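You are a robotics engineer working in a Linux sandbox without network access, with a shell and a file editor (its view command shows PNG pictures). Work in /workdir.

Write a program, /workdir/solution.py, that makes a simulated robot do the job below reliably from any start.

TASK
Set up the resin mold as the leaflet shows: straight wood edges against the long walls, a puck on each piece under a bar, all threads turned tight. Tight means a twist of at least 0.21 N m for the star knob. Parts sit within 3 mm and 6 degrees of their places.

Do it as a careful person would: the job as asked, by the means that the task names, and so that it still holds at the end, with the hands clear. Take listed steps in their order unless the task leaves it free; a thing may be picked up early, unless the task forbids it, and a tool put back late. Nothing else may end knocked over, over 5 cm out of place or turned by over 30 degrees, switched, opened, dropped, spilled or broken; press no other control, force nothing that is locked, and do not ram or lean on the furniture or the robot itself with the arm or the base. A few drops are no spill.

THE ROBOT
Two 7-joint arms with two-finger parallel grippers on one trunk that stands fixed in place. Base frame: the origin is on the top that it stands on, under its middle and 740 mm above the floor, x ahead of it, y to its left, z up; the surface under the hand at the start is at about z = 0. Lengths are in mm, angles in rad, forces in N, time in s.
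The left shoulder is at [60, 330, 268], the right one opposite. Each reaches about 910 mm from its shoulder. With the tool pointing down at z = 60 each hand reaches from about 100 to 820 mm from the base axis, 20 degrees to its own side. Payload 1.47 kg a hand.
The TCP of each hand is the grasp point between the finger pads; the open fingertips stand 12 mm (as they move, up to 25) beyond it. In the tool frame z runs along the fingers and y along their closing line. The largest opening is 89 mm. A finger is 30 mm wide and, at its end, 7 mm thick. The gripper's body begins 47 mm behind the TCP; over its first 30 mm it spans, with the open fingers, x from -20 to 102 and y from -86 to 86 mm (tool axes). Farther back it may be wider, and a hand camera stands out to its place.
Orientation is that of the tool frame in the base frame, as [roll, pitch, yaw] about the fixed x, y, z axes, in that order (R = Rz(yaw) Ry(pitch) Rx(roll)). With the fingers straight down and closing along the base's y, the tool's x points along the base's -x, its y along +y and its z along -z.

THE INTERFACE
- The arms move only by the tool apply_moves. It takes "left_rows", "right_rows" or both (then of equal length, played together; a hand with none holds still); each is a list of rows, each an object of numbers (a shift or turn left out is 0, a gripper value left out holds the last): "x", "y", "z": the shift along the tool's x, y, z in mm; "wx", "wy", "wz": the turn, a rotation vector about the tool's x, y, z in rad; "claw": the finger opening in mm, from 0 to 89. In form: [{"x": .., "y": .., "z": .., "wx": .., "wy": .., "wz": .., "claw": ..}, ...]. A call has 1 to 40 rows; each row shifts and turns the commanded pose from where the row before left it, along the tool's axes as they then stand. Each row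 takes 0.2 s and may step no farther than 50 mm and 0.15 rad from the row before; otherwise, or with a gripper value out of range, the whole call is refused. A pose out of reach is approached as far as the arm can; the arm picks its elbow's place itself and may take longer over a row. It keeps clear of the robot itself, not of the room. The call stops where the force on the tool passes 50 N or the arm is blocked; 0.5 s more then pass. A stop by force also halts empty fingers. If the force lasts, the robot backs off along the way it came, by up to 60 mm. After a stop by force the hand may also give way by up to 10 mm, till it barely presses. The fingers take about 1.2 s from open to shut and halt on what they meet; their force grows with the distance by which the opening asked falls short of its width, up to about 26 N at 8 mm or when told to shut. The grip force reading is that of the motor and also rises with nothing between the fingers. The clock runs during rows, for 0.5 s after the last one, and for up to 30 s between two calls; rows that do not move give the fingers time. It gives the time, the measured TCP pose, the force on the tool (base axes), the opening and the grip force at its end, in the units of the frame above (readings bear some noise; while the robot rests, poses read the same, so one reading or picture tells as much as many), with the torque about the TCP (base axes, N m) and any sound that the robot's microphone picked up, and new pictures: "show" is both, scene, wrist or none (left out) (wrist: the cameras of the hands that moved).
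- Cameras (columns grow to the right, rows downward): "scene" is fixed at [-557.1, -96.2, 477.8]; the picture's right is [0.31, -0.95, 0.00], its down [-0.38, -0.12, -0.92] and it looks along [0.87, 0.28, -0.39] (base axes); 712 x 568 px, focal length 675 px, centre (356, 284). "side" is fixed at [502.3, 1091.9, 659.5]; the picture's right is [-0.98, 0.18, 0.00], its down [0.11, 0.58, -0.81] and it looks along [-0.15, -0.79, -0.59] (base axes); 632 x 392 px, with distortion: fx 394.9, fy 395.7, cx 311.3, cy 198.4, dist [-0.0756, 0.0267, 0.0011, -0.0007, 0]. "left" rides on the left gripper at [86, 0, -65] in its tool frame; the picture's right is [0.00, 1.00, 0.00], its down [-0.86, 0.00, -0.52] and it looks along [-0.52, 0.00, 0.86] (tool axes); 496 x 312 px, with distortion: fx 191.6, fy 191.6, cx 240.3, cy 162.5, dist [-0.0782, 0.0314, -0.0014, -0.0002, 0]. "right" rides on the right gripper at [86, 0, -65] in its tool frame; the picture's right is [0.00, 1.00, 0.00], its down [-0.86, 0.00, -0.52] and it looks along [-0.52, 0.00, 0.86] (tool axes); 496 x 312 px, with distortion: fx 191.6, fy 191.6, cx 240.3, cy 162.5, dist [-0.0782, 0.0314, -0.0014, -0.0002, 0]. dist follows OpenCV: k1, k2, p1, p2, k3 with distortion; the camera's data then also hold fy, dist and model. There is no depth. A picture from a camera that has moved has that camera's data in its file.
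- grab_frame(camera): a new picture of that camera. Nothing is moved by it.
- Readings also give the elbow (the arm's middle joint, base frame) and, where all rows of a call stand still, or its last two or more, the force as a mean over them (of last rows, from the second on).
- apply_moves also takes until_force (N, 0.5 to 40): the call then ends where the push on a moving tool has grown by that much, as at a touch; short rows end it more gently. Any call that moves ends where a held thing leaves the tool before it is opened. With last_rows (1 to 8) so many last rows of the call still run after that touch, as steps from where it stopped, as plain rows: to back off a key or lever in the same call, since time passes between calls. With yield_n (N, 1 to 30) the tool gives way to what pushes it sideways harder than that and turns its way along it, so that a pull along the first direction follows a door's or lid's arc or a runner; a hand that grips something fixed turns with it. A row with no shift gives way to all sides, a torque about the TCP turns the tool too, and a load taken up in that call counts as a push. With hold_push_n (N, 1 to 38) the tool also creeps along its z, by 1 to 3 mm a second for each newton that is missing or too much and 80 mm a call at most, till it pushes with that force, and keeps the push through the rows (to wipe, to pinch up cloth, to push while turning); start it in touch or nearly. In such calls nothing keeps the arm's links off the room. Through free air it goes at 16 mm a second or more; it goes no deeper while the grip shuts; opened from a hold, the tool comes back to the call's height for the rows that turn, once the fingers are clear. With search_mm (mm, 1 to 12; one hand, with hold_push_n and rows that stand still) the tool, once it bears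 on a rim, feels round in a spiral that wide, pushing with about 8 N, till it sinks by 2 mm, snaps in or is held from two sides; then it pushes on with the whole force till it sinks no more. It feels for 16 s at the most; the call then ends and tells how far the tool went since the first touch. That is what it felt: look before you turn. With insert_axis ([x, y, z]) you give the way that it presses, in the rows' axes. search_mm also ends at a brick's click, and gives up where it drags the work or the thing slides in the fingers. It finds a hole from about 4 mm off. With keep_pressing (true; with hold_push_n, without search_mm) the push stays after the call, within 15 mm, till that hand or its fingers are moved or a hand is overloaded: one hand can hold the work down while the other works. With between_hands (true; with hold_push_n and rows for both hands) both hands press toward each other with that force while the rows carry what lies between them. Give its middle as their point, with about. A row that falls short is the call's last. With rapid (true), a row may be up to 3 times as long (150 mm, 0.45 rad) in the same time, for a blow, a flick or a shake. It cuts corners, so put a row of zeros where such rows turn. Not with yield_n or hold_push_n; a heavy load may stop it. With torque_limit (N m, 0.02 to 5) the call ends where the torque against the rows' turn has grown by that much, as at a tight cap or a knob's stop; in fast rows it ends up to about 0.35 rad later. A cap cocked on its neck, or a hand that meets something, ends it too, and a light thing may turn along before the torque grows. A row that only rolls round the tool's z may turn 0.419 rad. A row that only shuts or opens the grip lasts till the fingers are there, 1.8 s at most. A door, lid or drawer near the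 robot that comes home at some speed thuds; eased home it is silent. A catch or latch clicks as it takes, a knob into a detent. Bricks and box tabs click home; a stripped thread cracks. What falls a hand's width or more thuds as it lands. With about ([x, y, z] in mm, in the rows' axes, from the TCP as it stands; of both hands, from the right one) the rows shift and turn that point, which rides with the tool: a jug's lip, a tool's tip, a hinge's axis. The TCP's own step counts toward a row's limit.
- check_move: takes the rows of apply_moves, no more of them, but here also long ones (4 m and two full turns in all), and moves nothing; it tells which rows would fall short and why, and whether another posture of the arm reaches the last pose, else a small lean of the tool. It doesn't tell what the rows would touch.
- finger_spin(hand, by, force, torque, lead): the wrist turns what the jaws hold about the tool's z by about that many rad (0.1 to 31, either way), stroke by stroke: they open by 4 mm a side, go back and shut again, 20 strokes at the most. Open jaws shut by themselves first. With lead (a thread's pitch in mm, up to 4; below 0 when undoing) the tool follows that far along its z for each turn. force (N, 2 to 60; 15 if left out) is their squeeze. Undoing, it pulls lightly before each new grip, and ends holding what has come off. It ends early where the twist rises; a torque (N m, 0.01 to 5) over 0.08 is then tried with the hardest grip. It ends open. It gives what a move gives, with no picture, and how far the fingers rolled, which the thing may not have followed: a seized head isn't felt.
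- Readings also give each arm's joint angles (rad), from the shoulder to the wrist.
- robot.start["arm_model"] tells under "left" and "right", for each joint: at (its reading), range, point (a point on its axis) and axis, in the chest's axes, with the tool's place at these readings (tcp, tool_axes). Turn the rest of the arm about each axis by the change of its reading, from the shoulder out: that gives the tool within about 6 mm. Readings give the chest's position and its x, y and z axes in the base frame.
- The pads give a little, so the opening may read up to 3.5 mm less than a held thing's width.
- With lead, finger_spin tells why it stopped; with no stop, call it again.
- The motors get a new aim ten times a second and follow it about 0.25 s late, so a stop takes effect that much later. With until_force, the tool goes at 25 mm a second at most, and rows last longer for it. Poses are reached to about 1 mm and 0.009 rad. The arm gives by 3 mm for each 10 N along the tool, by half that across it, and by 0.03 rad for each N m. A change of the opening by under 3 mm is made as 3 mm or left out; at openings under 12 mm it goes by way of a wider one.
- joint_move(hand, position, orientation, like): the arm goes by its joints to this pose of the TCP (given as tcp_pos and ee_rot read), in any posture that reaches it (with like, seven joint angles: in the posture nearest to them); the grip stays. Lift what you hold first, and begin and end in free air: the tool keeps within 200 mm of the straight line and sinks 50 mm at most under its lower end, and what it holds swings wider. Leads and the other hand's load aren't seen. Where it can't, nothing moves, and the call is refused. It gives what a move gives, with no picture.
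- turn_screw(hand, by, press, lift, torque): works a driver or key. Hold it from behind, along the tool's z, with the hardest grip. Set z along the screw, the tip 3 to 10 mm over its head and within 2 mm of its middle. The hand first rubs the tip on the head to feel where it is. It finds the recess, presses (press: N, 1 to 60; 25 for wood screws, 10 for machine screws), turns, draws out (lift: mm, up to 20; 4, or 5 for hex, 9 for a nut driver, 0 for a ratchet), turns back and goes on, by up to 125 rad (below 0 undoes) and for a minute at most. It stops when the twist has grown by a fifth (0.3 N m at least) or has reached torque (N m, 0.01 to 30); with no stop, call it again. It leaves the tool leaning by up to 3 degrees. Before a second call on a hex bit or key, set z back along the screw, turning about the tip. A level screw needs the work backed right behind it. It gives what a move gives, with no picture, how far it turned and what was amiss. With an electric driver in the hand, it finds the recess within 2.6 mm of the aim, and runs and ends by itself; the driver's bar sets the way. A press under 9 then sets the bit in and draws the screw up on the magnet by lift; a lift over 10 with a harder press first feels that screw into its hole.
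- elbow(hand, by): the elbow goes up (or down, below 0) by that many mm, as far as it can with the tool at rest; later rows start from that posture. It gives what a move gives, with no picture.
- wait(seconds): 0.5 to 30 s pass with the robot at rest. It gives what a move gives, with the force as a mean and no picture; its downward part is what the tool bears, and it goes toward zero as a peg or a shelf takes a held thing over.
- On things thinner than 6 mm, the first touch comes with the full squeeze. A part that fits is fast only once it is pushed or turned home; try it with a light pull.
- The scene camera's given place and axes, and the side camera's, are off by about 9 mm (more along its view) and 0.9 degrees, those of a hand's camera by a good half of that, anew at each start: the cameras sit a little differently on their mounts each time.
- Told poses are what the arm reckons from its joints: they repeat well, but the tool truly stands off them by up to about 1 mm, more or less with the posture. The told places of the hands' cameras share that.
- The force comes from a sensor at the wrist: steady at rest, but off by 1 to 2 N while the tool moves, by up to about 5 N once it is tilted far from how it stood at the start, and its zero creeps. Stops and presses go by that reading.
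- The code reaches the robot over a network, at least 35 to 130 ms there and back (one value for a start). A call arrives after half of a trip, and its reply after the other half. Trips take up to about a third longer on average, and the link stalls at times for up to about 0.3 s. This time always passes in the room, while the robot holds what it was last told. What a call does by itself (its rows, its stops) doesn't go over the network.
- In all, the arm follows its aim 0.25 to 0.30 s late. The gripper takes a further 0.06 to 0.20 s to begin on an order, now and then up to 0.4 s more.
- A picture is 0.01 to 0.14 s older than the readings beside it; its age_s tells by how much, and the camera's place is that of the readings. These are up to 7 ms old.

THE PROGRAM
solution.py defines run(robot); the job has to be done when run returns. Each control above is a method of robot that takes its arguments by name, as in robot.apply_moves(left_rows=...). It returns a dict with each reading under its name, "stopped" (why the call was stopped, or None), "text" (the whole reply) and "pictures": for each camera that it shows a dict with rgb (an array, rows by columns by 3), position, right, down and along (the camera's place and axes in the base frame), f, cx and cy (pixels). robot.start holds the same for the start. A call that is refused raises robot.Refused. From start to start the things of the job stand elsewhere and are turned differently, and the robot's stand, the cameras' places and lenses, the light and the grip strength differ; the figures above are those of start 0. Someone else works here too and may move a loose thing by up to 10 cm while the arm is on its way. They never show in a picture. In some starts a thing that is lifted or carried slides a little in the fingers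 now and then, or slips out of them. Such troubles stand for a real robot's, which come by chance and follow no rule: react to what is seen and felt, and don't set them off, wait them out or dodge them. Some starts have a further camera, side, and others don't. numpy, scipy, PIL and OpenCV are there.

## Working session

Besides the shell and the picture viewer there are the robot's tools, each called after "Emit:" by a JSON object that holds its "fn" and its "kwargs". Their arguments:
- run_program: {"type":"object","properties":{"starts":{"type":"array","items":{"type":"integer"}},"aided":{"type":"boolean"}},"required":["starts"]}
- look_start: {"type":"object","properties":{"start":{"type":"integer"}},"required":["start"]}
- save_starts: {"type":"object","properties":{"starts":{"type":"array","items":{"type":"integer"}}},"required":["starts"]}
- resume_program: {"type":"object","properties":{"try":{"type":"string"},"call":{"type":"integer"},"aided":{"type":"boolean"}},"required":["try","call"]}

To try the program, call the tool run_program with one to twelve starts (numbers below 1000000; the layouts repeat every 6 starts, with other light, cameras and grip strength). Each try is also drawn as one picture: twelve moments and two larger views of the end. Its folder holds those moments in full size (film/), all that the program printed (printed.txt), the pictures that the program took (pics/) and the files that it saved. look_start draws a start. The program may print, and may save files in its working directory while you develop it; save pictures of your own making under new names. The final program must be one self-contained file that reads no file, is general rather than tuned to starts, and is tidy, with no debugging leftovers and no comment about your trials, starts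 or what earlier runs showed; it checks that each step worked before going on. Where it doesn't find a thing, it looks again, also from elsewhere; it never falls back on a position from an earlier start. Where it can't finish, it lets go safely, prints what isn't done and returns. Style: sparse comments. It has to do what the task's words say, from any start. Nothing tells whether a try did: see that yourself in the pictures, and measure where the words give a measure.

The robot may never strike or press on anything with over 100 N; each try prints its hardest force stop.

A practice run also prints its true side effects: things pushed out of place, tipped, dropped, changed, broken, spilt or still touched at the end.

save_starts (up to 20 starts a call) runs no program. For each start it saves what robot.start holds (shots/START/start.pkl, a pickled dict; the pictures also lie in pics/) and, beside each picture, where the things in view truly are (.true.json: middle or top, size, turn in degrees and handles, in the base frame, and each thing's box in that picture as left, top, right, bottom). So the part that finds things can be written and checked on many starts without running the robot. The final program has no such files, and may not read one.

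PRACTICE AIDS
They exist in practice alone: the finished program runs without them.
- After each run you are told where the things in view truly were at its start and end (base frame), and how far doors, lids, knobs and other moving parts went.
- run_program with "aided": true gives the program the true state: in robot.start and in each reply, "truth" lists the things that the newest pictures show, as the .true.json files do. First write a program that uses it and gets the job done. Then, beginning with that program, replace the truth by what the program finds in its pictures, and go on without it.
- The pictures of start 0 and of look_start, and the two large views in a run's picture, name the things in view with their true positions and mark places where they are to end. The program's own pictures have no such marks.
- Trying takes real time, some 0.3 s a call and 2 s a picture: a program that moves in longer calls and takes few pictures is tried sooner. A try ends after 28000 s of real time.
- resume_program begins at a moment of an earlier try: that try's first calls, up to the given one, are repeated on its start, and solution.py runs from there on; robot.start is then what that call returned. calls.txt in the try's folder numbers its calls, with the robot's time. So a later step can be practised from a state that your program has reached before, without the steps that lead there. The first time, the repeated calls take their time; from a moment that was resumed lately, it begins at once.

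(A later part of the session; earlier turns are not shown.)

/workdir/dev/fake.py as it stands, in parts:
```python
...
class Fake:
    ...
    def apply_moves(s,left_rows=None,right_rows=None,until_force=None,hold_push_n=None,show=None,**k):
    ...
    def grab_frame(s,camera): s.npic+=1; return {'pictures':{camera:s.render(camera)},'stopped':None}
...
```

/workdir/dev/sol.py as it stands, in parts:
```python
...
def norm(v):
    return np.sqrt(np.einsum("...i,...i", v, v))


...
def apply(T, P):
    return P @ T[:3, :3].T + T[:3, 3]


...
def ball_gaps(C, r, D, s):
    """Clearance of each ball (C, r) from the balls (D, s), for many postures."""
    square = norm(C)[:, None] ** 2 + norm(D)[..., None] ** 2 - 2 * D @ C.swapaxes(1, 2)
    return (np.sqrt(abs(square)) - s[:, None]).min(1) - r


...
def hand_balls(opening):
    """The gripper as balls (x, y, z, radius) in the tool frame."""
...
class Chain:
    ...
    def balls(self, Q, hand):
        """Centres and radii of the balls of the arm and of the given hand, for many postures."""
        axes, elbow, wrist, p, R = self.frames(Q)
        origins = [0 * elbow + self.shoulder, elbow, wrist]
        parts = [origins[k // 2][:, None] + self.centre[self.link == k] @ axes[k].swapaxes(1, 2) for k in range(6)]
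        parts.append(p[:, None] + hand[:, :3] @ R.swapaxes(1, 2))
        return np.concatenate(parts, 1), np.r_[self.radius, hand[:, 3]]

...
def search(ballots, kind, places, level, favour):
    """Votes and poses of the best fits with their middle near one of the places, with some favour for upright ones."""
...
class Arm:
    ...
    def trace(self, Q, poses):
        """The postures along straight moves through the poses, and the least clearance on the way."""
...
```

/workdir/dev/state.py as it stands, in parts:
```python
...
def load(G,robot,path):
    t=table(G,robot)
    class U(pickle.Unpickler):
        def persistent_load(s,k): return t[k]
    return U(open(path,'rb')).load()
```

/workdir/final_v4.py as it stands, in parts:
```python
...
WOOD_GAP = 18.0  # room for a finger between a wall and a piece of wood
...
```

Emit:
{"fn": "resume_program", "kwargs": {"try": "037_start104", "call": 215, "aided": true}}

```text
start 104: the program ran to its end; ended at 462 s after 7 calls; force stops 0; side effects: none; picture: runs/042_start104/film.png
truly, at the start (base frame, mm): mold base middle [371.0, 217.0, 40.0], turned -137.0 degrees; long wall middle [525.0, 508.0, 20.0], turned -150.0 degrees; long wall middle [598.0, 484.0, 20.0], turned -134.0 degrees; cross wall middle [554.0, 381.0, 20.0], turned -46.0 degrees; cross wall middle [629.0, 331.0, 20.0], turned -54.0 degrees; cross wall middle [706.0, 505.0, 20.0], turned -49.0 degrees; walnut piece middle [137.0, 189.0, 12.0], turned -133.0 degrees; red puck middle [297.0, -109.0, 8.0], turned -169.0 degrees; walnut piece middle [33.0, 186.0, 12.0], turned -120.0 degrees; red puck middle [106.0, -127.0, 8.0], turned -166.0 degrees; maple piece middle [187.0, 61.0, 12.0], turned -134.0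 degrees; red puck middle [272.0, -153.0, 8.0], turned -133.0 degrees; maple piece middle [83.0, -69.0, 12.0], turned -132.0 degrees; red puck middle [189.0, -144.0, 8.0], turned -160.0 degrees; clamp bar middle [247.0, -8.0, 5.0], turned -47.0 degrees; clamp bar middle [273.0, -42.0, 5.0], turned -45.0 degrees
truly, at the end (base frame, mm): mold base middle [371.0, 217.0, 40.0], turned -137.0 degrees; long wall middle [325.0, 267.0, 35.0], turned -138.0 degrees; long wall middle [417.0, 167.0, 35.0], turned 43.0 degrees; cross wall middle [453.0, 292.0, 35.0], turned 42.0 degrees; cross wall middle [370.0, 217.0, 35.0], turned 43.0 degrees; cross wall middle [288.0, 140.0, 35.0], turned -137.0 degrees; walnut piece middle [303.0, 205.0, 27.0], turned -138.0 degrees; red puck middle [297.0, -109.0, 8.0], turned -169.0 degrees; walnut piece middle [386.0, 281.0, 27.0], turned -138.0 degrees; red puck middle [106.0, -127.0, 8.0], turned -166.0 degrees; maple piece middle [187.0, 61.0, 12.0], turned -134.0 degrees; red puck middle [272.0, -153.0, 8.0], turned -133.0 degrees; maple piece middle [83.0, -69.0, 12.0], turned -132.0 degrees; red puck middle [189.0, -144.0, 8.0], turned -160.0 degrees; clamp bar middle [247.0, -8.0, 5.0], turned -47.0 degrees; clamp bar middle [273.0, -42.0, 5.0], turned -45.0 degrees
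start w 88.8 F [0.3, 0.2, -0.4] T [-0.03, 0.03, 0.01] p [372.0, 282.9, 44.2]
    mold [371.0, 217.0, 40.0] -137.0 0; long [325.0, 266.0, 35.0] -138.0 0; long [417.0, 167.0, 35.0] 43.0 0; waln [303.0, 205.0, 27.0] -138.0 0; waln [396.0, 273.0, 27.0] -138.0 0;
shut w 60.9 F [-0.8, 1.2, 2.7] T [-0.03, -0.19, 0.04] p [372.1, 282.5, 44.8]
    mold [371.0, 217.0, 40.0] -137.0 0; long [325.0, 267.0, 35.0] -138.0 0; long [417.0, 167.0, 35.0] 43.0 0; waln [303.0, 205.0, 27.0] -138.0 0; waln [386.0, 281.0, 27.0] -138.0 0;
open w 66.4 F [0.1, 0.3, -0.5] T [-0.04, 0.02, 0.0] p [371.2, 282.7, 44.2]
    mold [371.0, 217.0, 40.0] -137.0 0; long [325.0, 267.0, 35.0] -138.0 0; long [417.0, 167.0, 35.0] 43.0 0; waln [303.0, 205.0, 27.0] -138.0 0; waln [386.0, 281.0, 27.0] -138.0 0;
up w 66.4 F [0.3, -0.2, 0.0] T [0.04, 0.04, -0.01] p [371.6, 282.5, 134.7]
    mold [371.0, 217.0, 40.0] -137.0 0; long [325.0, 267.0, 35.0] -138.0 0; long [417.0, 167.0, 35.0] 43.0 0; waln [303.0, 205.0, 27.0] -138.0 0; waln [386.0, 281.0, 27.0] -138.0 0;
```

```bash
cd /workdir && cat > solution.py <<'E'
import numpy as np
from scipy.spatial.transform import Rotation as Rot
def run(robot):
    def show(tag,r=None):
        if r: print(tag,'w',r['left_gripper_width'],'F',r['left_wrist_force'],'T',r['left_torque'],'p',r['left_tcp_pos'],r['left_ee_rot'])
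        g=robot.grab_frame(camera='left')
        T=g['truth']; T=T['things'] if isinstance(T,dict) else T
        print('   ',*[f"{t['name'][:4]} {t['centre']} {t['yaw']} {t['tilt']};" for t in T if t['name'] in('walnut piece','long wall','maple piece') and abs(t['centre'][0]-330)<40])
    up=Rot.from_euler('xyz',robot.start['left_ee_rot']).inv().apply([0,0,1.])
    row=lambda d:dict(zip('xyz',(up*d).tolist()))
    show('start',robot.start)
    show('open',robot.apply_moves(left_rows=[{'claw':45.8},{}]))
    show('up',robot.apply_moves(left_rows=[row(5)]))
    show('up',robot.apply_moves(left_rows=[row(5)]))
    show('up',robot.apply_moves(left_rows=[row(20)]*4))
E
```

```text
(no output)
```

Emit:
{"fn": "resume_program", "kwargs": {"try": "037_start104", "call": 288, "aided": true}}

```text
start 104: the program ran to its end; ended at 599 s after 9 calls; force stops 0; side effects: none; picture: runs/043_start104/film.png
truly, at the start (base frame, mm): mold base middle [371.0, 217.0, 40.0], turned -137.0 degrees; long wall middle [525.0, 508.0, 20.0], turned -150.0 degrees; long wall middle [598.0, 484.0, 20.0], turned -134.0 degrees; cross wall middle [554.0, 381.0, 20.0], turned -46.0 degrees; cross wall middle [629.0, 331.0, 20.0], turned -54.0 degrees; cross wall middle [706.0, 505.0, 20.0], turned -49.0 degrees; walnut piece middle [137.0, 189.0, 12.0], turned -133.0 degrees; red puck middle [297.0, -109.0, 8.0], turned -169.0 degrees; walnut piece middle [33.0, 186.0, 12.0], turned -120.0 degrees; red puck middle [106.0, -127.0, 8.0], turned -166.0 degrees; maple piece middle [187.0, 61.0, 12.0], turned -134.0 degrees; red puck middle [272.0, -153.0, 8.0], turned -133.0 degrees; maple piece middle [83.0, -69.0, 12.0], turned -132.0 degrees; red puck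 middle [189.0, -144.0, 8.0], turned -160.0 degrees; clamp bar middle [247.0, -8.0, 5.0], turned -47.0 degrees; clamp bar middle [273.0, -42.0, 5.0], turned -45.0 degrees
truly, at the end (base frame, mm): mold base middle [371.0, 217.0, 40.0], turned -137.0 degrees; long wall middle [324.0, 267.0, 35.0], turned -137.0 degrees; long wall middle [417.0, 167.0, 35.0], turned 43.0 degrees; cross wall middle [453.0, 293.0, 35.0], turned 43.0 degrees; cross wall middle [370.0, 217.0, 35.0], turned 43.0 degrees; cross wall middle [288.0, 140.0, 35.0], turned -137.0 degrees; walnut piece middle [304.0, 205.0, 27.0], turned -137.0 degrees; red puck middle [297.0, -109.0, 8.0], turned -169.0 degrees; walnut piece middle [386.0, 281.0, 27.0], turned -137.0 degrees; red puck middle [106.0, -127.0, 8.0], turned -166.0 degrees; maple piece middle [436.0, 227.0, 27.0], turned 43.0 degrees; red puck middle [272.0, -153.0, 8.0], turned -133.0 degrees; maple piece middle [342.0, 164.0, 27.0], turned 43.0 degrees; red puck middle [189.0, -144.0, 8.0], turned -160.0 degrees; clamp bar middle [247.0, -8.0, 5.0], turned -47.0 degrees; clamp bar middle [273.0, -42.0, 5.0], turned -45.0 degrees
start w 41.2 F [0.1, 0.3, 0.2] T [-0.07, 0.08, 0.0] p [331.6, 154.0, 50.1] [3.134, -0.003, -2.393]
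    long [324.0, 267.0, 35.0] -137.0 0; waln [303.0, 206.0, 27.0] -138.0 0; mapl [342.0, 164.0, 27.0] 43.0 0;
open w 45.1 F [0.8, -0.2, -0.3] T [-0.06, 0.0, 0.0] p [330.9, 153.5, 50.1] [3.134, -0.003, -2.393]
    long [324.0, 267.0, 35.0] -137.0 0; waln [303.0, 206.0, 27.0] -137.0 0; mapl [342.0, 164.0, 27.0] 43.0 0;
up w 45.1 F [1.0, -0.4, -0.9] T [-0.08, 0.02, 0.0] p [331.0, 153.3, 54.6] [3.134, -0.005, -2.393]
    long [324.0, 267.0, 35.0] -137.0 0; waln [303.0, 205.0, 29.0] -137.0 5; mapl [342.0, 164.0, 27.0] 43.0 0;
up w 45.6 F [0.1, 0.4, -0.1] T [-0.04, 0.02, 0.0] p [330.9, 153.5, 59.7] [3.134, -0.003, -2.393]
    long [324.0, 267.0, 35.0] -137.0 0; waln [304.0, 205.0, 27.0] -137.0 0; mapl [342.0, 164.0, 27.0] 43.0 0;
up w 45.6 F [0.2, 0.6, -0.5] T [-0.07, 0.03, -0.01] p [330.7, 154.0, 140.6] [3.136, -0.005, -2.393]
    long [324.0, 267.0, 35.0] -137.0 0; waln [304.0, 205.0, 27.0] -137.0 0; mapl [342.0, 164.0, 27.0] 43.0 0;
```

```bash
cd /workdir && cat > solution.py <<'E'
import numpy as np
from scipy.spatial.transform import Rotation as Rot
def run(robot):
    def show(tag,r=None):
        if r: print(tag,'w',r['left_gripper_width'],'F',r['left_wrist_force'],'p',r['left_tcp_pos'],'v %.1f'%((np.array(r['left_tcp_pos'][:2])-(371,217))@(.682,-.731)))
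        g=robot.grab_frame(camera='left')
        T=g['truth']; T=T['things'] if isinstance(T,dict) else T
        print('   ',*[f"{t['name'][:4]} {t['centre']} {t['yaw']} {t['tilt']};" for t in T if t['name'] in('walnut piece','long wall','maple piece') and abs(t['centre'][0]-330)<40])
    R=Rot.from_euler('xyz',robot.start['left_ee_rot']).inv()
    row=lambda d,v=0:dict(zip('xyz',R.apply([.682*v,-.731*v,d]).tolist()))
    show('lift',robot.apply_moves(left_rows=[row(3)]))
    show('in',robot.apply_moves(left_rows=[row(0,-2.5),{},{}]))
    show('open',robot.apply_moves(left_rows=[{'claw':45.8},{},{}]))
    for i in range(4): show('in',robot.apply_moves(left_rows=[row(0,-1.0),{},{}]))
    show('up',robot.apply_moves(left_rows=[row(5)]))
    show('up',robot.apply_moves(left_rows=[row(5)]))
E
```

```text
(no output)
```

Emit:
{"fn": "resume_program", "kwargs": {"try": "037_start104", "call": 288, "aided": true}}

```text
start 104: the program ran to its end; ended at 606 s after 18 calls; force stops 0; side effects: river maple is still touched; river walnut is still touched; picture: runs/044_start104/film.png
truly, at the start (base frame, mm): mold base middle [371.0, 217.0, 40.0], turned -137.0 degrees; long wall middle [525.0, 508.0, 20.0], turned -150.0 degrees; long wall middle [598.0, 484.0, 20.0], turned -134.0 degrees; cross wall middle [554.0, 381.0, 20.0], turned -46.0 degrees; cross wall middle [629.0, 331.0, 20.0], turned -54.0 degrees; cross wall middle [706.0, 505.0, 20.0], turned -49.0 degrees; walnut piece middle [137.0, 189.0, 12.0], turned -133.0 degrees; red puck middle [297.0, -109.0, 8.0], turned -169.0 degrees; walnut piece middle [33.0, 186.0, 12.0], turned -120.0 degrees; red puck middle [106.0, -127.0, 8.0], turned -166.0 degrees; maple piece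 middle [187.0, 61.0, 12.0], turned -134.0 degrees; red puck middle [272.0, -153.0, 8.0], turned -133.0 degrees; maple piece middle [83.0, -69.0, 12.0], turned -132.0 degrees; red puck middle [189.0, -144.0, 8.0], turned -160.0 degrees; clamp bar middle [247.0, -8.0, 5.0], turned -47.0 degrees; clamp bar middle [273.0, -42.0, 5.0], turned -45.0 degrees
truly, at the end (base frame, mm): mold base middle [371.0, 217.0, 40.0], turned -137.0 degrees; long wall middle [324.0, 267.0, 35.0], turned -138.0 degrees; long wall middle [416.0, 167.0, 35.0], turned 43.0 degrees; cross wall middle [453.0, 293.0, 35.0], turned 43.0 degrees; cross wall middle [370.0, 217.0, 35.0], turned 43.0 degrees; cross wall middle [288.0, 140.0, 35.0], turned -137.0 degrees; walnut piece middle [305.0, 205.0, 33.0], turned -138.0 degrees; red puck middle [297.0, -109.0, 8.0], turned -169.0 degrees; walnut piece middle [386.0, 281.0, 27.0], turned -138.0 degrees; red puck middle [106.0, -127.0, 8.0], turned -166.0 degrees; maple piece middle [436.0, 227.0, 27.0], turned 43.0 degrees; red puck middle [272.0, -153.0, 8.0], turned -133.0 degrees; maple piece middle [340.0, 167.0, 33.0], turned 43.0 degrees; red puck middle [189.0, -144.0, 8.0], turned -160.0 degrees; clamp bar middle [247.0, -8.0, 5.0], turned -47.0 degrees; clamp bar middle [273.0, -42.0, 5.0], turned -45.0 degrees
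lift w 41.2 F [0.4, 0.2, -1.0] p [331.2, 154.2, 52.9] v 18.8
    long [324.0, 267.0, 35.0] -137.0 0; waln [303.0, 206.0, 27.0] -138.0 0; mapl [341.0, 164.0, 30.0] 43.0 0;
in w 41.2 F [1.6, 0.8, -0.8] p [330.1, 155.3, 53.1] v 17.2
    long [324.0, 267.0, 35.0] -137.0 0; waln [303.0, 206.0, 27.0] -138.0 0; mapl [340.0, 166.0, 30.0] 43.0 0;
open w 45.1 F [1.5, -1.5, -0.5] p [330.3, 154.9, 53.0] v 17.6
    long [324.0, 267.0, 35.0] -137.0 0; waln [303.0, 206.0, 27.0] -137.0 1; mapl [340.0, 165.0, 27.0] 43.0 0;
in w 45.1 F [1.4, -1.9, -0.8] p [329.8, 155.5, 53.0] v 16.9
    long [324.0, 267.0, 35.0] -137.0 0; waln [303.0, 206.0, 27.0] -137.0 1; mapl [341.0, 165.0, 27.0] 43.0 0;
in w 45.6 F [2.5, -4.2, -1.1] p [329.3, 156.2, 53.1] v 16.0
    long [324.0, 267.0, 35.0] -137.0 0; waln [303.0, 206.0, 27.0] -137.0 1; mapl [341.0, 165.0, 27.0] 43.0 0;
in w 45.6 F [3.7, -3.1, -1.0] p [329.3, 156.0, 54.1] v 16.2
    long [324.0, 267.0, 35.0] -138.0 0; waln [303.0, 206.0, 28.0] -138.0 2; mapl [341.0, 165.0, 28.0] 43.0 1;
in w 46.0 F [4.5, -4.7, -1.0] p [329.2, 156.1, 54.3] v 16.0
    long [324.0, 267.0, 35.0] -138.0 0; waln [303.0, 206.0, 28.0] -138.0 2; mapl [340.0, 165.0, 28.0] 43.0 1;
up w 46.0 F [4.8, -4.3, -0.6] p [328.6, 156.5, 58.9] v 15.3
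    long [324.0, 267.0, 35.0] -138.0 0; waln [304.0, 205.0, 30.0] -138.0 9; mapl [340.0, 165.0, 32.0] 43.0 2;
up w 45.6 F [2.7, -1.9, -0.3] p [328.4, 157.5, 63.7] v 14.4
    long [324.0, 267.0, 35.0] -138.0 0; waln [305.0, 205.0, 33.0] -138.0 17; mapl [340.0, 167.0, 33.0] 43.0 6;
```

```bash
cd /workdir && cp final_v4.py solution.py && cp -r src src_ctx14
grep -ho "(row [0-9]*: [^;]*;" runs/*/trace.txt | sed 's/row [0-9]*//' | sort | uniq -c; grep -h "REFUSED joint_move" runs/*/trace.txt | sed 's/.*} //' | sort | uniq -c; grep -c REFUSED runs/0[234]*/trace.txt | grep -v ":0" | tr '\n' ' '; grep -E "^(196|232|261|277) " runs/040_start94/trace.txt
```

```text
     10 (: the arm would meet the other arm;
     17 (: the arm would meet the robot's body;
    133 it found no way there; nothing moved
runs/023_start60/trace.txt:1 runs/024_start60/trace.txt:4 runs/028_start64/trace.txt:1 runs/028_start66/trace.txt:3 runs/028_start70/trace.txt:2 runs/028_start71/trace.txt:2 runs/028_start72/trace.txt:40 runs/029_start0/trace.txt:6 runs/029_start2/trace.txt:23 runs/029_start3/trace.txt:1 runs/030_start78/trace.txt:11 runs/033_start72/trace.txt:4 runs/038_start106/trace.txt:8 runs/038_start98/trace.txt:3 runs/040_start94/trace.txt:24 196 t=442.1 check_move right {'right_rows': 2} real=0.2 TEXT right hand would fall short: row 2 (row 2: the arm would meet the other arm; short by 9.0 mm and 0.035 rad; no clear posture reaches the last pose from here; it does with the tool turned by [0.157, 0.209, -0.07] rad about the base axes)
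232 t=504.8 check_move right {'right_rows': 5} real=0.2 TEXT right hand would fall short: row 5 (row 5: the arm would meet the other arm; short by 9.0 mm and 0.035 rad; no clear posture reaches the last pose from here; it does with the tool turned by [0.052, 0.209, -0.14] rad about the base axes)
261 t=576.9 check_move right {'right_rows': 2} real=0.2 TEXT right hand would fall short: row 2 (row 2: the arm would meet the other arm; short by 15.0 mm and 0.035 rad; no clear posture reaches the last pose from here; it does with the tool turned by [0.209, 0.157, -0.035] rad about the base axes)
277 t=598.2 check_move right {'right_rows': 1} real=0.2 TEXT right hand would fall short: row 1 (row 1: the arm would meet the other arm; short by 12.0 mm and 0.052 rad; no clear posture reaches the last pose from here; it does with the tool turned by [0.192, 0.175, -0.017] rad about the base axes)
```

```bash
cd /workdir/dev && cat > t_ref.py <<'E'
from sol import *
import re,glob,pickle,sys
np.set_printoptions(precision=2,suppress=True,linewidth=200)
start=pickle.load(open('/workdir/shots/0/start.pkl','rb'))
CH={h:Chain(start,h) for h in('left','right')}
def feats(h,q,qo,w=89):
    c=CH[h]; o=CH['left' if h=='right' else 'right']; hb=hand_balls(w)
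    C,r=c.balls(q[None],hb); C=C[0]; link=np.r_[c.link,np.full(len(hb),6)]
    d=np.hypot(C[:,0]+5,C[:,1])-15-r; i=d.argmin()
    D,s=o.balls(qo[None],hand_balls(89)); g=norm(C[:,None]-D[0])-r[:,None]-s; j=np.unravel_index(g.argmin(),g.shape)
    own=min(ball_gaps(C[None,far],r[far],C[None,near],r[near]).min() for near,far in((link<2,link>4),(link==3,link>5)))
    return dict(mast=d[i],ml=link[i],mz=C[i,2],mxy=C[i,:2],other=g[j],ol=(link[j[0]],np.r_[o.link,np.full(len(hb),6)][j[1]]),own=own,per=np.array([d[link==k].min() for k in range(2,7)]))
def rows():
  for f in sorted(glob.glob('/workdir/runs/0[234]*/trace.txt')):
    Q={}
    for l in open(f):
        t=l.split()
        if len(t)<3: continue
        if t[1]=='REFUSED' and t[2]=='joint_move':
            h=re.search(r"'hand': '(\w+)'",l)[1]; like=np.array(eval(re.search(r"'like': (\[.*?\])",l)[1]))
            if len(Q)==2: yield f.split('/')[3],t[0],0,h,like,Q[h],Q['left' if h=='right' else 'right'],l.split('} ')[-1].strip()
        elif ' q=[' in l and t[3] in CH:
            h=t[3]; q=np.array(eval(re.search(r" q=(\[.*?\])",l)[1]))
            if len(Q)==2 and t[2]=='joint_move': yield f.split('/')[3],t[0],1,h,q,Q[h],Q['left' if h=='right' else 'right'],np.array(eval(re.search(r"like=(\[.*?\])",l)[1]))
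            Q[h]=q
if __name__=='__main__':
  seen=set(); ok=[]
  for run,n,good,h,q,q0,qo,x in rows():
    F=feats(h,q,qo)
    if good: ok.append((F['mast'],run,n,h,F,q)); continue
    if (run,tuple(q.round(2))) in seen: continue
    seen.add((run,tuple(q.round(2))))
    print(run,n,h[0],q,'mast',F['per'].round(),'z%.0f'%F['mz'],F['mxy'].round(),'other %.0f'%F['other'],*F['ol'],'own %.0f'%F['own'],x[:22])
  print('accepted',len(ok))
  for m,run,n,h,F,q in sorted(ok,key=lambda o:o[4]['per'][:4].min())[:25]: print(run,n,h[0],q,'mast',F['per'].round(),'z%.0f'%F['mz'],F['mxy'].round())
E
python t_ref.py
```

```text
023_start60 49 l [ 0.98  0.1   0.27  2.16 -0.66  0.59  1.22] mast [201. 119. 137. 118. 205.] z384 [166. -40.] other 26 4 3 own 229 it found no way there;
024_start60 28 r [ 0.55  0.65  0.96  1.75 -0.35  0.85  2.32] mast [210. 173. 195. 175. 207.] z458 [225.  -4.] other 6 6 1 own 226 it found no way there;
024_start60 42 r [1.17 0.26 0.28 2.03 0.11 0.59 2.61] mast [162.  67.  90.  89. 167.] z485 [115. -31.] other 12 6 1 own 232 it found no way there;
024_start60 52 r [ 0.61  1.13  1.29  1.25 -0.78  1.36  1.94] mast [222. 239. 265. 259. 264.] z309 [  89. -222.] other 17 5 1 own 202 it found no way there;
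024_start60 231 r [ 0.79  0.44  0.13  1.78  0.56  0.99 -1.89] mast [193. 222. 269. 309. 298.] z511 [ 161. -190.] other 150 6 6 own 220 it found no way there;
028_start64 409 l [-0.27  0.06  1.1   2.24 -0.19  1.2   0.42] mast [240. 227. 258. 247. 275.] z268 [ 79. 260.] other 140 5 6 own 216 it found no way there;
028_start66 40 l [ 0.95  0.1   0.29  2.16 -0.66  0.59  1.22] mast [202. 120. 138. 119. 206.] z384 [167. -39.] other 27 4 3 own 229 it found no way there;
028_start70 382 l [-0.19 -0.11  1.42  2.29 -0.04  1.28  0.39] mast [209. 100. 120.  92. 117.] z397 [143. -22.] other 52 5 6 own 192 it found no way there;
028_start71 303 l [-0.01  0.05  1.32  2.22 -0.45  0.85  0.4 ] mast [224. 117. 131.  91. 166.] z403 [141. -29.] other 32 6 6 own 210 it found no way there;
028_start71 427 l [-1.45 -0.61  1.73  2.13  0.32  1.41  2.42] mast [103. 164. 287. 379. 375.] z493 [ 86. 135.] other 140 5 6 own 180 it found no way there;
028_start72 209 r [ 0.24 -0.54  1.68  2.25  0.26  0.79 -1.89] mast [282. 138.  39.  89.  37.] z198 [-50.  46.] other 157 6 0 own 218 it found no way there;
028_start72 212 r [ 0.44 -0.47  1.58  2.15  0.17  1.05 -1.92] mast [299. 165.  84. 119.  61.] z246 [-91.  16.] other 211 6 0 own 218 it found no way there;
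028_start72 226 r [ 0.19 -0.63  1.66  2.21  0.49  0.87  1.03] mast [283. 135.  29.  82.  37.] z380 [-83.  14.] other 66 6 1 own 225 it found no way there;
028_start72 227 r [ 0.18 -1.09  1.51  2.18  0.86  1.17 -0.74] mast [325. 184.  47.  72.  43.] z235 [-44.  64.] other 94 6 1 own 215 it found no way there;
028_start72 228 r [ 0.18 -1.32  1.43  2.16  1.04  1.31 -1.63] mast [335. 205.  63.  76.  53.] z241 [-41.  77.] other 102 6 1 own 204 it found no way there;
028_start72 232 r [ 0.47 -1.06  1.01  1.96  0.76  1.56 -2.02] mast [372. 260. 114. 100.  75.] z445 [-106.   36.] other 162 6 1 own 188 it found no way there;
028_start72 240 r [ 0.48 -1.04  0.85  1.9   0.34  2.14 -1.88] mast [371. 261. 115.  53.  22.] z425 [-50. -18.] other 231 6 1 own 120 it found no way there;
028_start72 241 r [ 0.42 -1.14  0.96  1.95  0.63  1.87 -2.02] mast [370. 265. 122.  78.  43.] z442 [-79. -14.] other 189 6 1 own 163 it found no way there;
028_start72 242 r [ 0.39 -1.19  1.02  1.97  0.78  1.73 -2.1 ] mast [369. 266. 124.  96.  64.] z420 [-99.  22.] other 178 6 1 own 176 it found no way there;
028_start72 246 r [ 0.56 -0.9   0.88  1.76  0.19  2.24 -1.85] mast [368. 266. 130.  72.  40.] z459 [-62. -36.] other 261 6 1 own 104 it found no way there;
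028_start72 247 r [ 0.46 -1.07  0.98  1.87  0.56  1.92 -2.01] mast [371. 272. 135.  95.  59.] z458 [-93. -22.] other 208 6 1 own 156 it found no way there;
028_start72 248 r [ 0.41 -1.16  1.02  1.93  0.74  1.75 -2.09] mast [370. 270. 132. 106.  73.] z427 [-109.   17.] other 188 6 1 own 173 it found no way there;
029_start0 148 l [-1.08  0.62  0.44  1.61  0.26  1.57 -2.47] mast [429. 504. 674. 762. 672.] z268 [123. 296.] other 419 1 6 own 183 it found no way there;
029_start0 191 l [-1.77 -0.89  0.98  2.94  1.73  1.19 -1.99] mast [132. 133. 327. 454. 516.] z407 [ 93. 162.] other 232 2 6 own 80 it found no way there;
029_start0 381 r [ 0.85  0.25  0.41  1.95  0.19  1.17 -0.11] mast [187. 133. 159. 161. 160.] z508 [178. -52.] other 65 5 1 own 220 it found no way there;
029_start2 215 r [ 2.33 -0.1  -0.07  2.01 -0.39  1.23  0.9 ] mast [267. 125.  74. 139.  90.] z565 [-106.  -71.] other 243 6 0 own 211 it found no way there;
029_start2 223 r [ 2.7   0.61 -0.98  2.02 -0.6   1.08  2.13] mast [179.  47.  28.  57.  80.] z418 [-76.  35.] other 35 6 0 own 218 it found no way there;
029_start2 224 r [ 2.1   0.24 -0.02  1.88 -0.47  1.34  1.65] mast [176.  48.  32. 120.  62.] z503 [-88.   9.] other 103 6 0 own 203 it found no way there;
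029_start2 225 r [ 1.79  0.05  0.46  1.8  -0.4   1.47  1.41] mast [228. 100.  63. 151.  88.] z583 [-104.  -58.] other 200 6 3 own 194 it found no way there;
029_start2 232 r [ 1.39 -0.1   0.36  1.95 -0.16  1.18  1.6 ] mast [252.  69. -15. -11.  37.] z559 [29. 11.] other 46 6 1 own 212 it found no way there;
029_start2 233 r [ 1.3  -0.47  0.62  1.96  0.14  1.45 -0.54] mast [359. 207.  57.  67.  48.] z482 [-83. -19.] other 171 6 3 own 200 it found no way there;
029_start2 234 r [ 0.69 -0.64  1.16  1.92  0.21  1.36  0.26] mast [350. 221. 106. 116.  55.] z418 [-75.  42.] other 198 6 3 own 205 it found no way there;
029_start2 235 r [ 0.38 -0.73  1.43  1.91  0.25  1.32  0.66] mast [324. 205. 115. 131.  62.] z352 [-79.  50.] other 168 6 1 own 208 it found no way there;
029_start2 242 r [ 0.92 -0.67  0.88  1.93  0.28  1.44 -0.23] mast [378. 244. 100.  92.  46.] z470 [-69.  36.] other 182 6 3 own 197 it found no way there;
029_start2 244 r [ 1.34 -0.97  0.44  2.3   0.27  1.59 -1.17] mast [460. 330. 163.  83.  23.] z446 [-34. -42.] other 237 6 3 own 148 it found no way there;
029_start2 245 r [ 0.94 -0.92  0.79  2.1   0.35  1.52 -0.54] mast [419. 295. 138.  83.  16.] z460 [-48.  -4.] other 204 6 3 own 193 it found no way there;
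029_start2 246 r [ 0.74 -0.89  0.97  2.    0.39  1.48 -0.23] mast [392. 272. 127.  96.  32.] z445 [-61.  18.] other 197 6 3 own 194 it found no way there;
029_start2 279 r [ 1.41 -0.68  0.62  2.09 -0.03  1.19 -0.3 ] mast [414. 282. 138. 109.  60.] z519 [-88.  25.] other 230 6 3 own 218 it found no way there;
029_start2 280 r [ 1.53 -0.85  0.45  2.24 -0.02  1.5  -0.09] mast [451. 320. 160.  88.  25.] z409 [-14. -42.] other 258 6 3 own 192 it found no way there;
029_start2 315 l [ 0.05  0.59  1.44  2.27 -0.39  1.92 -2.8 ] mast [283. 176. 152.  79.  74.] z193 [57. 80.] other 88 4 6 own 78 it found no way there;
029_start2 675 l [-0.92  0.26  1.05  2.21  0.08  1.78 -1.07] mast [330. 406. 457. 441. 334.] z268 [117. 286.] other 370 6 6 own 96 it found no way there;
029_start3 263 r [ 0.96  0.31  0.1   1.86 -0.02  1.76  0.02] mast [177. 171. 213. 232. 168.] z218 [186.  37.] other 39 5 6 own 167 it found no way there;
030_start78 182 r [ 0.8   0.31  0.96  1.66  0.14  1.63 -1.53] mast [179.  43.  55.  74.  35.] z353 [-6. 62.] other 16 5 3 own 182 it found no way there;
030_start78 248 r [ 0.8   0.55  1.1   1.92 -0.97  1.1  -1.27] mast [164.  34.  45.  49. 118.] z473 [86. -0.] other 24 6 0 own 216 it found no way there;
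030_start78 264 r [ 0.78  0.02  0.7   2.03 -0.49  1.14 -0.63] mast [217.  69.  74.  44. 120.] z463 [76. 62.] other 27 5 3 own 217 it found no way there;
030_start78 300 r [ 0.38  0.62  1.16  1.88 -0.29  1.21  1.13] mast [236. 172. 189. 147. 141.] z245 [101. 136.] other 18 5 1 own 211 it found no way there;
033_start72 215 r [ 0.53  0.2   1.25  1.75 -0.09  1.22  1.82] mast [207.  43.  40.  31.  84.] z548 [ 2. 89.] other 36 5 3 own 210 it found no way there;
033_start72 440 r [ 0.94  0.44 -0.05  1.77  0.65  1.03 -1.94] mast [175. 207. 260. 310. 299.] z510 [ 148. -179.] other 155 6 1 own 219 it found no way there;
038_start106 199 r [ 0.39  1.05  1.55  1.86 -0.85  1.72  1.49] mast [270. 176. 175. 106.  84.] z243 [ 54. 100.] other 16 5 1 own 175 it found no way there;
038_start106 206 r [ 0.61  0.72  1.18  1.83 -0.67  1.66  1.51] mast [198. 113. 129.  98.  84.] z216 [ 52. 101.] other 16 5 1 own 180 it found no way there;
038_start106 207 r [ 0.49  0.9   1.38  1.84 -0.78  1.7   1.51] mast [234. 144. 154.  99.  79.] z221 [46. 98.] other 19 5 1 own 177 it found no way there;
038_start106 208 r [ 0.44  0.99  1.48  1.85 -0.83  1.71  1.51] mast [254. 161. 167. 101.  80.] z230 [48. 98.] other 19 5 1 own 175 it found no way there;
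038_start106 243 r [ 0.52  0.9   1.3   1.19 -0.78  1.47  0.65] mast [229. 239. 265. 256. 302.] z327 [  89. -231.] other 17 6 1 own 198 it found no way there;
038_start98 225 r [ 1.14  0.    0.36  2.04 -0.17  1.13 -2.45] mast [220.  65.  70.  34.  46.] z469 [63. 62.] other 15 5 3 own 217 it found no way there;
040_start94 191 r [ 0.51  0.8   1.3   1.83 -0.84  1.75  1.09] mast [223. 138. 150. 103. 102.] z221 [86. 98.] other 15 5 1 own 174 it found no way there;
040_start94 227 r [ 0.24  0.14  1.46  1.8  -0.66  2.04  0.12] mast [222.  59.  47.  21.  70.] z537 [25. 73.] other 26 5 2 own 134 it found no way there;
040_start94 257 r [ 0.28  0.95  1.79  1.86 -0.74  1.75  1.64] mast [286. 169. 141.  70.  57.] z340 [28. 82.] other 29 5 2 own 172 it found no way there;
040_start94 260 r [ 0.29  1.03  1.78  1.95 -0.85  1.71  1.67] mast [294. 170. 133.  60.  53.] z307 [23. 80.] other 34 5 1 own 176 it found no way there;
040_start94 272 r [ 0.44  1.09  1.63  1.95 -1.03  1.73  1.66] mast [262. 142. 127.  57.  62.] z400 [54. 98.] other 15 5 1 own 174 it found no way there;
040_start94 280 r [ 0.62  0.74  1.26  1.96 -0.8   1.7   1.29] mast [196.  82.  91.  51.  38.] z201 [32. 60.] other 17 4 1 own 177 it found no way there;
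040_start94 281 r [ 0.52  0.96  1.47  1.98 -0.95  1.71  1.5 ] mast [231. 111. 108.  45.  38.] z202 [11. 68.] other 20 4 1 own 175 it found no way there;
040_start94 282 r [ 0.47  1.06  1.57  1.99 -1.02  1.72  1.6 ] mast [252. 128. 112.  44.  44.] z379 [36. 93.] other 26 4 1 own 175 it found no way there;
040_start94 289 r [ 0.6   0.71  1.28  1.99 -0.78  1.6   1.32] mast [198.  79.  87.  44.  37.] z201 [22. 63.] other 26 4 1 own 185 it found no way there;
040_start94 295 r [ 1.36  0.16  0.31  2.04 -0.31  1.36  1.05] mast [179.  14.  17.  25.  44.] z513 [ 45. -50.] other 22 5 1 own 203 it found no way there;
040_start94 296 r [ 1.35  0.23  0.34  2.04 -0.34  1.35  1.02] mast [163.   3.  12.  31.  41.] z496 [ 44. -36.] other 22 5 1 own 204 it found no way there;
040_start94 297 r [ 1.34  0.26  0.36  2.04 -0.35  1.34  1.  ] mast [156.  -1.  11.  33.  39.] z487 [ 43. -29.] other 25 5 1 own 204 it found no way there;
040_start94 398 l [ 0.76 -0.31  0.    2.63 -0.35  0.85  1.8 ] mast [283. 230. 252. 214. 266.] z379 [231. 136.] other 179 5 6 own 195 it found no way there;
040_start94 499 l [-0.3   0.07  1.13  2.27 -0.21  1.18  0.51] mast [243. 231. 262. 247. 276.] z268 [ 82. 261.] other 137 5 6 own 209 it found no way there;
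accepted 4665
040_start94 300 r [ 1.24  0.04  0.37  2.11 -0.27  1.39  0.63] mast [211.  44.  41.   6.  38.] z432 [23. 58.]
038_start106 214 r [ 0.3   1.29  1.78  2.2  -1.22  1.58  1.77] mast [313. 165.  85.  15.  31.] z386 [58. 37.]
038_start106 189 r [ 0.3   1.29  1.78  2.2  -1.23  1.58  1.77] mast [313. 165.  85.  15.  32.] z385 [58. 37.]
030_start78 298 r [ 0.64  0.35  1.31  1.83 -0.6   1.33 -0.41] mast [193.  21.  15.  33.  87.] z546 [61. -8.]
040_start94 308 l [ 1.74 -0.6   0.16  2.8  -0.05  1.16  2.62] mast [402. 221.  82.  18.  32.] z382 [-33.  71.]
029_start3 87 r [ 2.68 -0.44 -0.95  2.05 -0.13  2.12  0.33] mast [312. 156.  89.  18.  17.] z416 [ 59. -22.]
040_start94 199 r [ 0.3   1.29  1.78  2.19 -1.23  1.58  1.78] mast [313. 167.  88.  18.  35.] z387 [60. 40.]
028_start70 191 r [ 0.3   1.28  1.77  2.19 -1.22  1.56  1.77] mast [312. 166.  89.  18.  36.] z385 [60. 40.]
040_start94 181 r [ 0.31  1.29  1.78  2.18 -1.22  1.58  1.77] mast [310. 165.  89.  18.  37.] z388 [59. 42.]
040_start94 248 r [ 0.36  1.45  1.84  2.17 -1.32  1.72  1.83] mast [307. 165.  89.  19.  39.] z388 [58. 44.]
040_start94 262 r [ 0.36  1.45  1.84  2.17 -1.32  1.72  1.83] mast [307. 165.  89.  19.  39.] z388 [58. 44.]
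038_start106 233 r [ 0.32  1.31  1.78  2.17 -1.23  1.59  1.77] mast [309. 165.  92.  21.  39.] z387 [60. 45.]
033_start72 377 l [ 1.32  0.    0.24  1.98 -0.47  1.25  1.98] mast [221.  56.  52.  21. 103.] z486 [ 42. -63.]
038_start98 200 r [ 1.18  0.02  0.36  2.11 -0.14  1.06 -1.7 ] mast [216.  57.  61.  21.  72.] z442 [48. 58.]
040_start94 246 r [ 0.59  0.52  1.19  2.1  -0.83  1.71  1.94] mast [195.  65.  70.  21.  42.] z355 [22. 74.]
023_start61 265 l [ 0.51 -0.06  0.96  2.22 -0.06  1.26  0.62] mast [226.  71.  75.  21.  50.] z426 [ 64. -38.]
028_start72 195 r [ 0.98  0.17  0.67  2.07 -0.43  1.02 -0.7 ] mast [188.  33.  37.  22.  69.] z405 [22. 75.]
029_start1 321 r [ 0.17  0.89  1.72  2.18 -1.09  1.79 -0.34] mast [301. 157.  93.  23.  58.] z409 [67. 36.]
021_start58 315 l [ 0.79  0.11  0.76  2.22  0.18  0.99 -2.22] mast [203.  60.  69.  23.  25.] z390 [ 54. -56.]
029_start0 666 l [ 1.69 -0.74  0.12  2.77 -0.04  1.38 -1.42] mast [430. 251. 104.  24.  31.] z416 [-5. 82.]
030_start78 282 r [ 0.92  0.27  0.8   2.04 -0.65  1.14 -1.18] mast [175.  24.  30.  26.  79.] z499 [ 67. -38.]
038_start98 333 l [ 0.91 -0.02  0.59  2.12 -0.26  1.37 -0.32] mast [224.  68.  70.  24.  49.] z449 [ 61. -50.]
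027_start60 15 r [ 0.77  0.53  1.14  2.01 -1.17  1.11  1.98] mast [168.  25.  28.  29. 111.] z469 [ 76. -12.]
028_start62 231 l [ 1.04 -0.81  0.91  2.71  0.52  1.32  2.5 ] mast [414. 245.  91.  25.  37.] z381 [-61.  61.]
033_start72 212 r [ 0.88  0.72  1.15  1.86 -1.26  0.76  1.07] mast [145.  26.  41.  65. 181.] z444 [73. 26.]
```

```bash
cd /workdir && ls && wc -l src/*.py
```

```text
dev
final_v1.py
final_v2.py
final_v3.py
final_v4.py
pics
runs
shots
solution.py
src
src_ctx10
src_ctx11
src_ctx12
src_ctx13
src_ctx14
src_ctx5
src_ctx8
start0
tools
view
   247 src/m1_geo.py
   131 src/m2_kin.py
   413 src/m3_vision.py
   157 src/m4_world.py
   342 src/m5_arm.py
   863 src/m6_job.py
  2153 total
```

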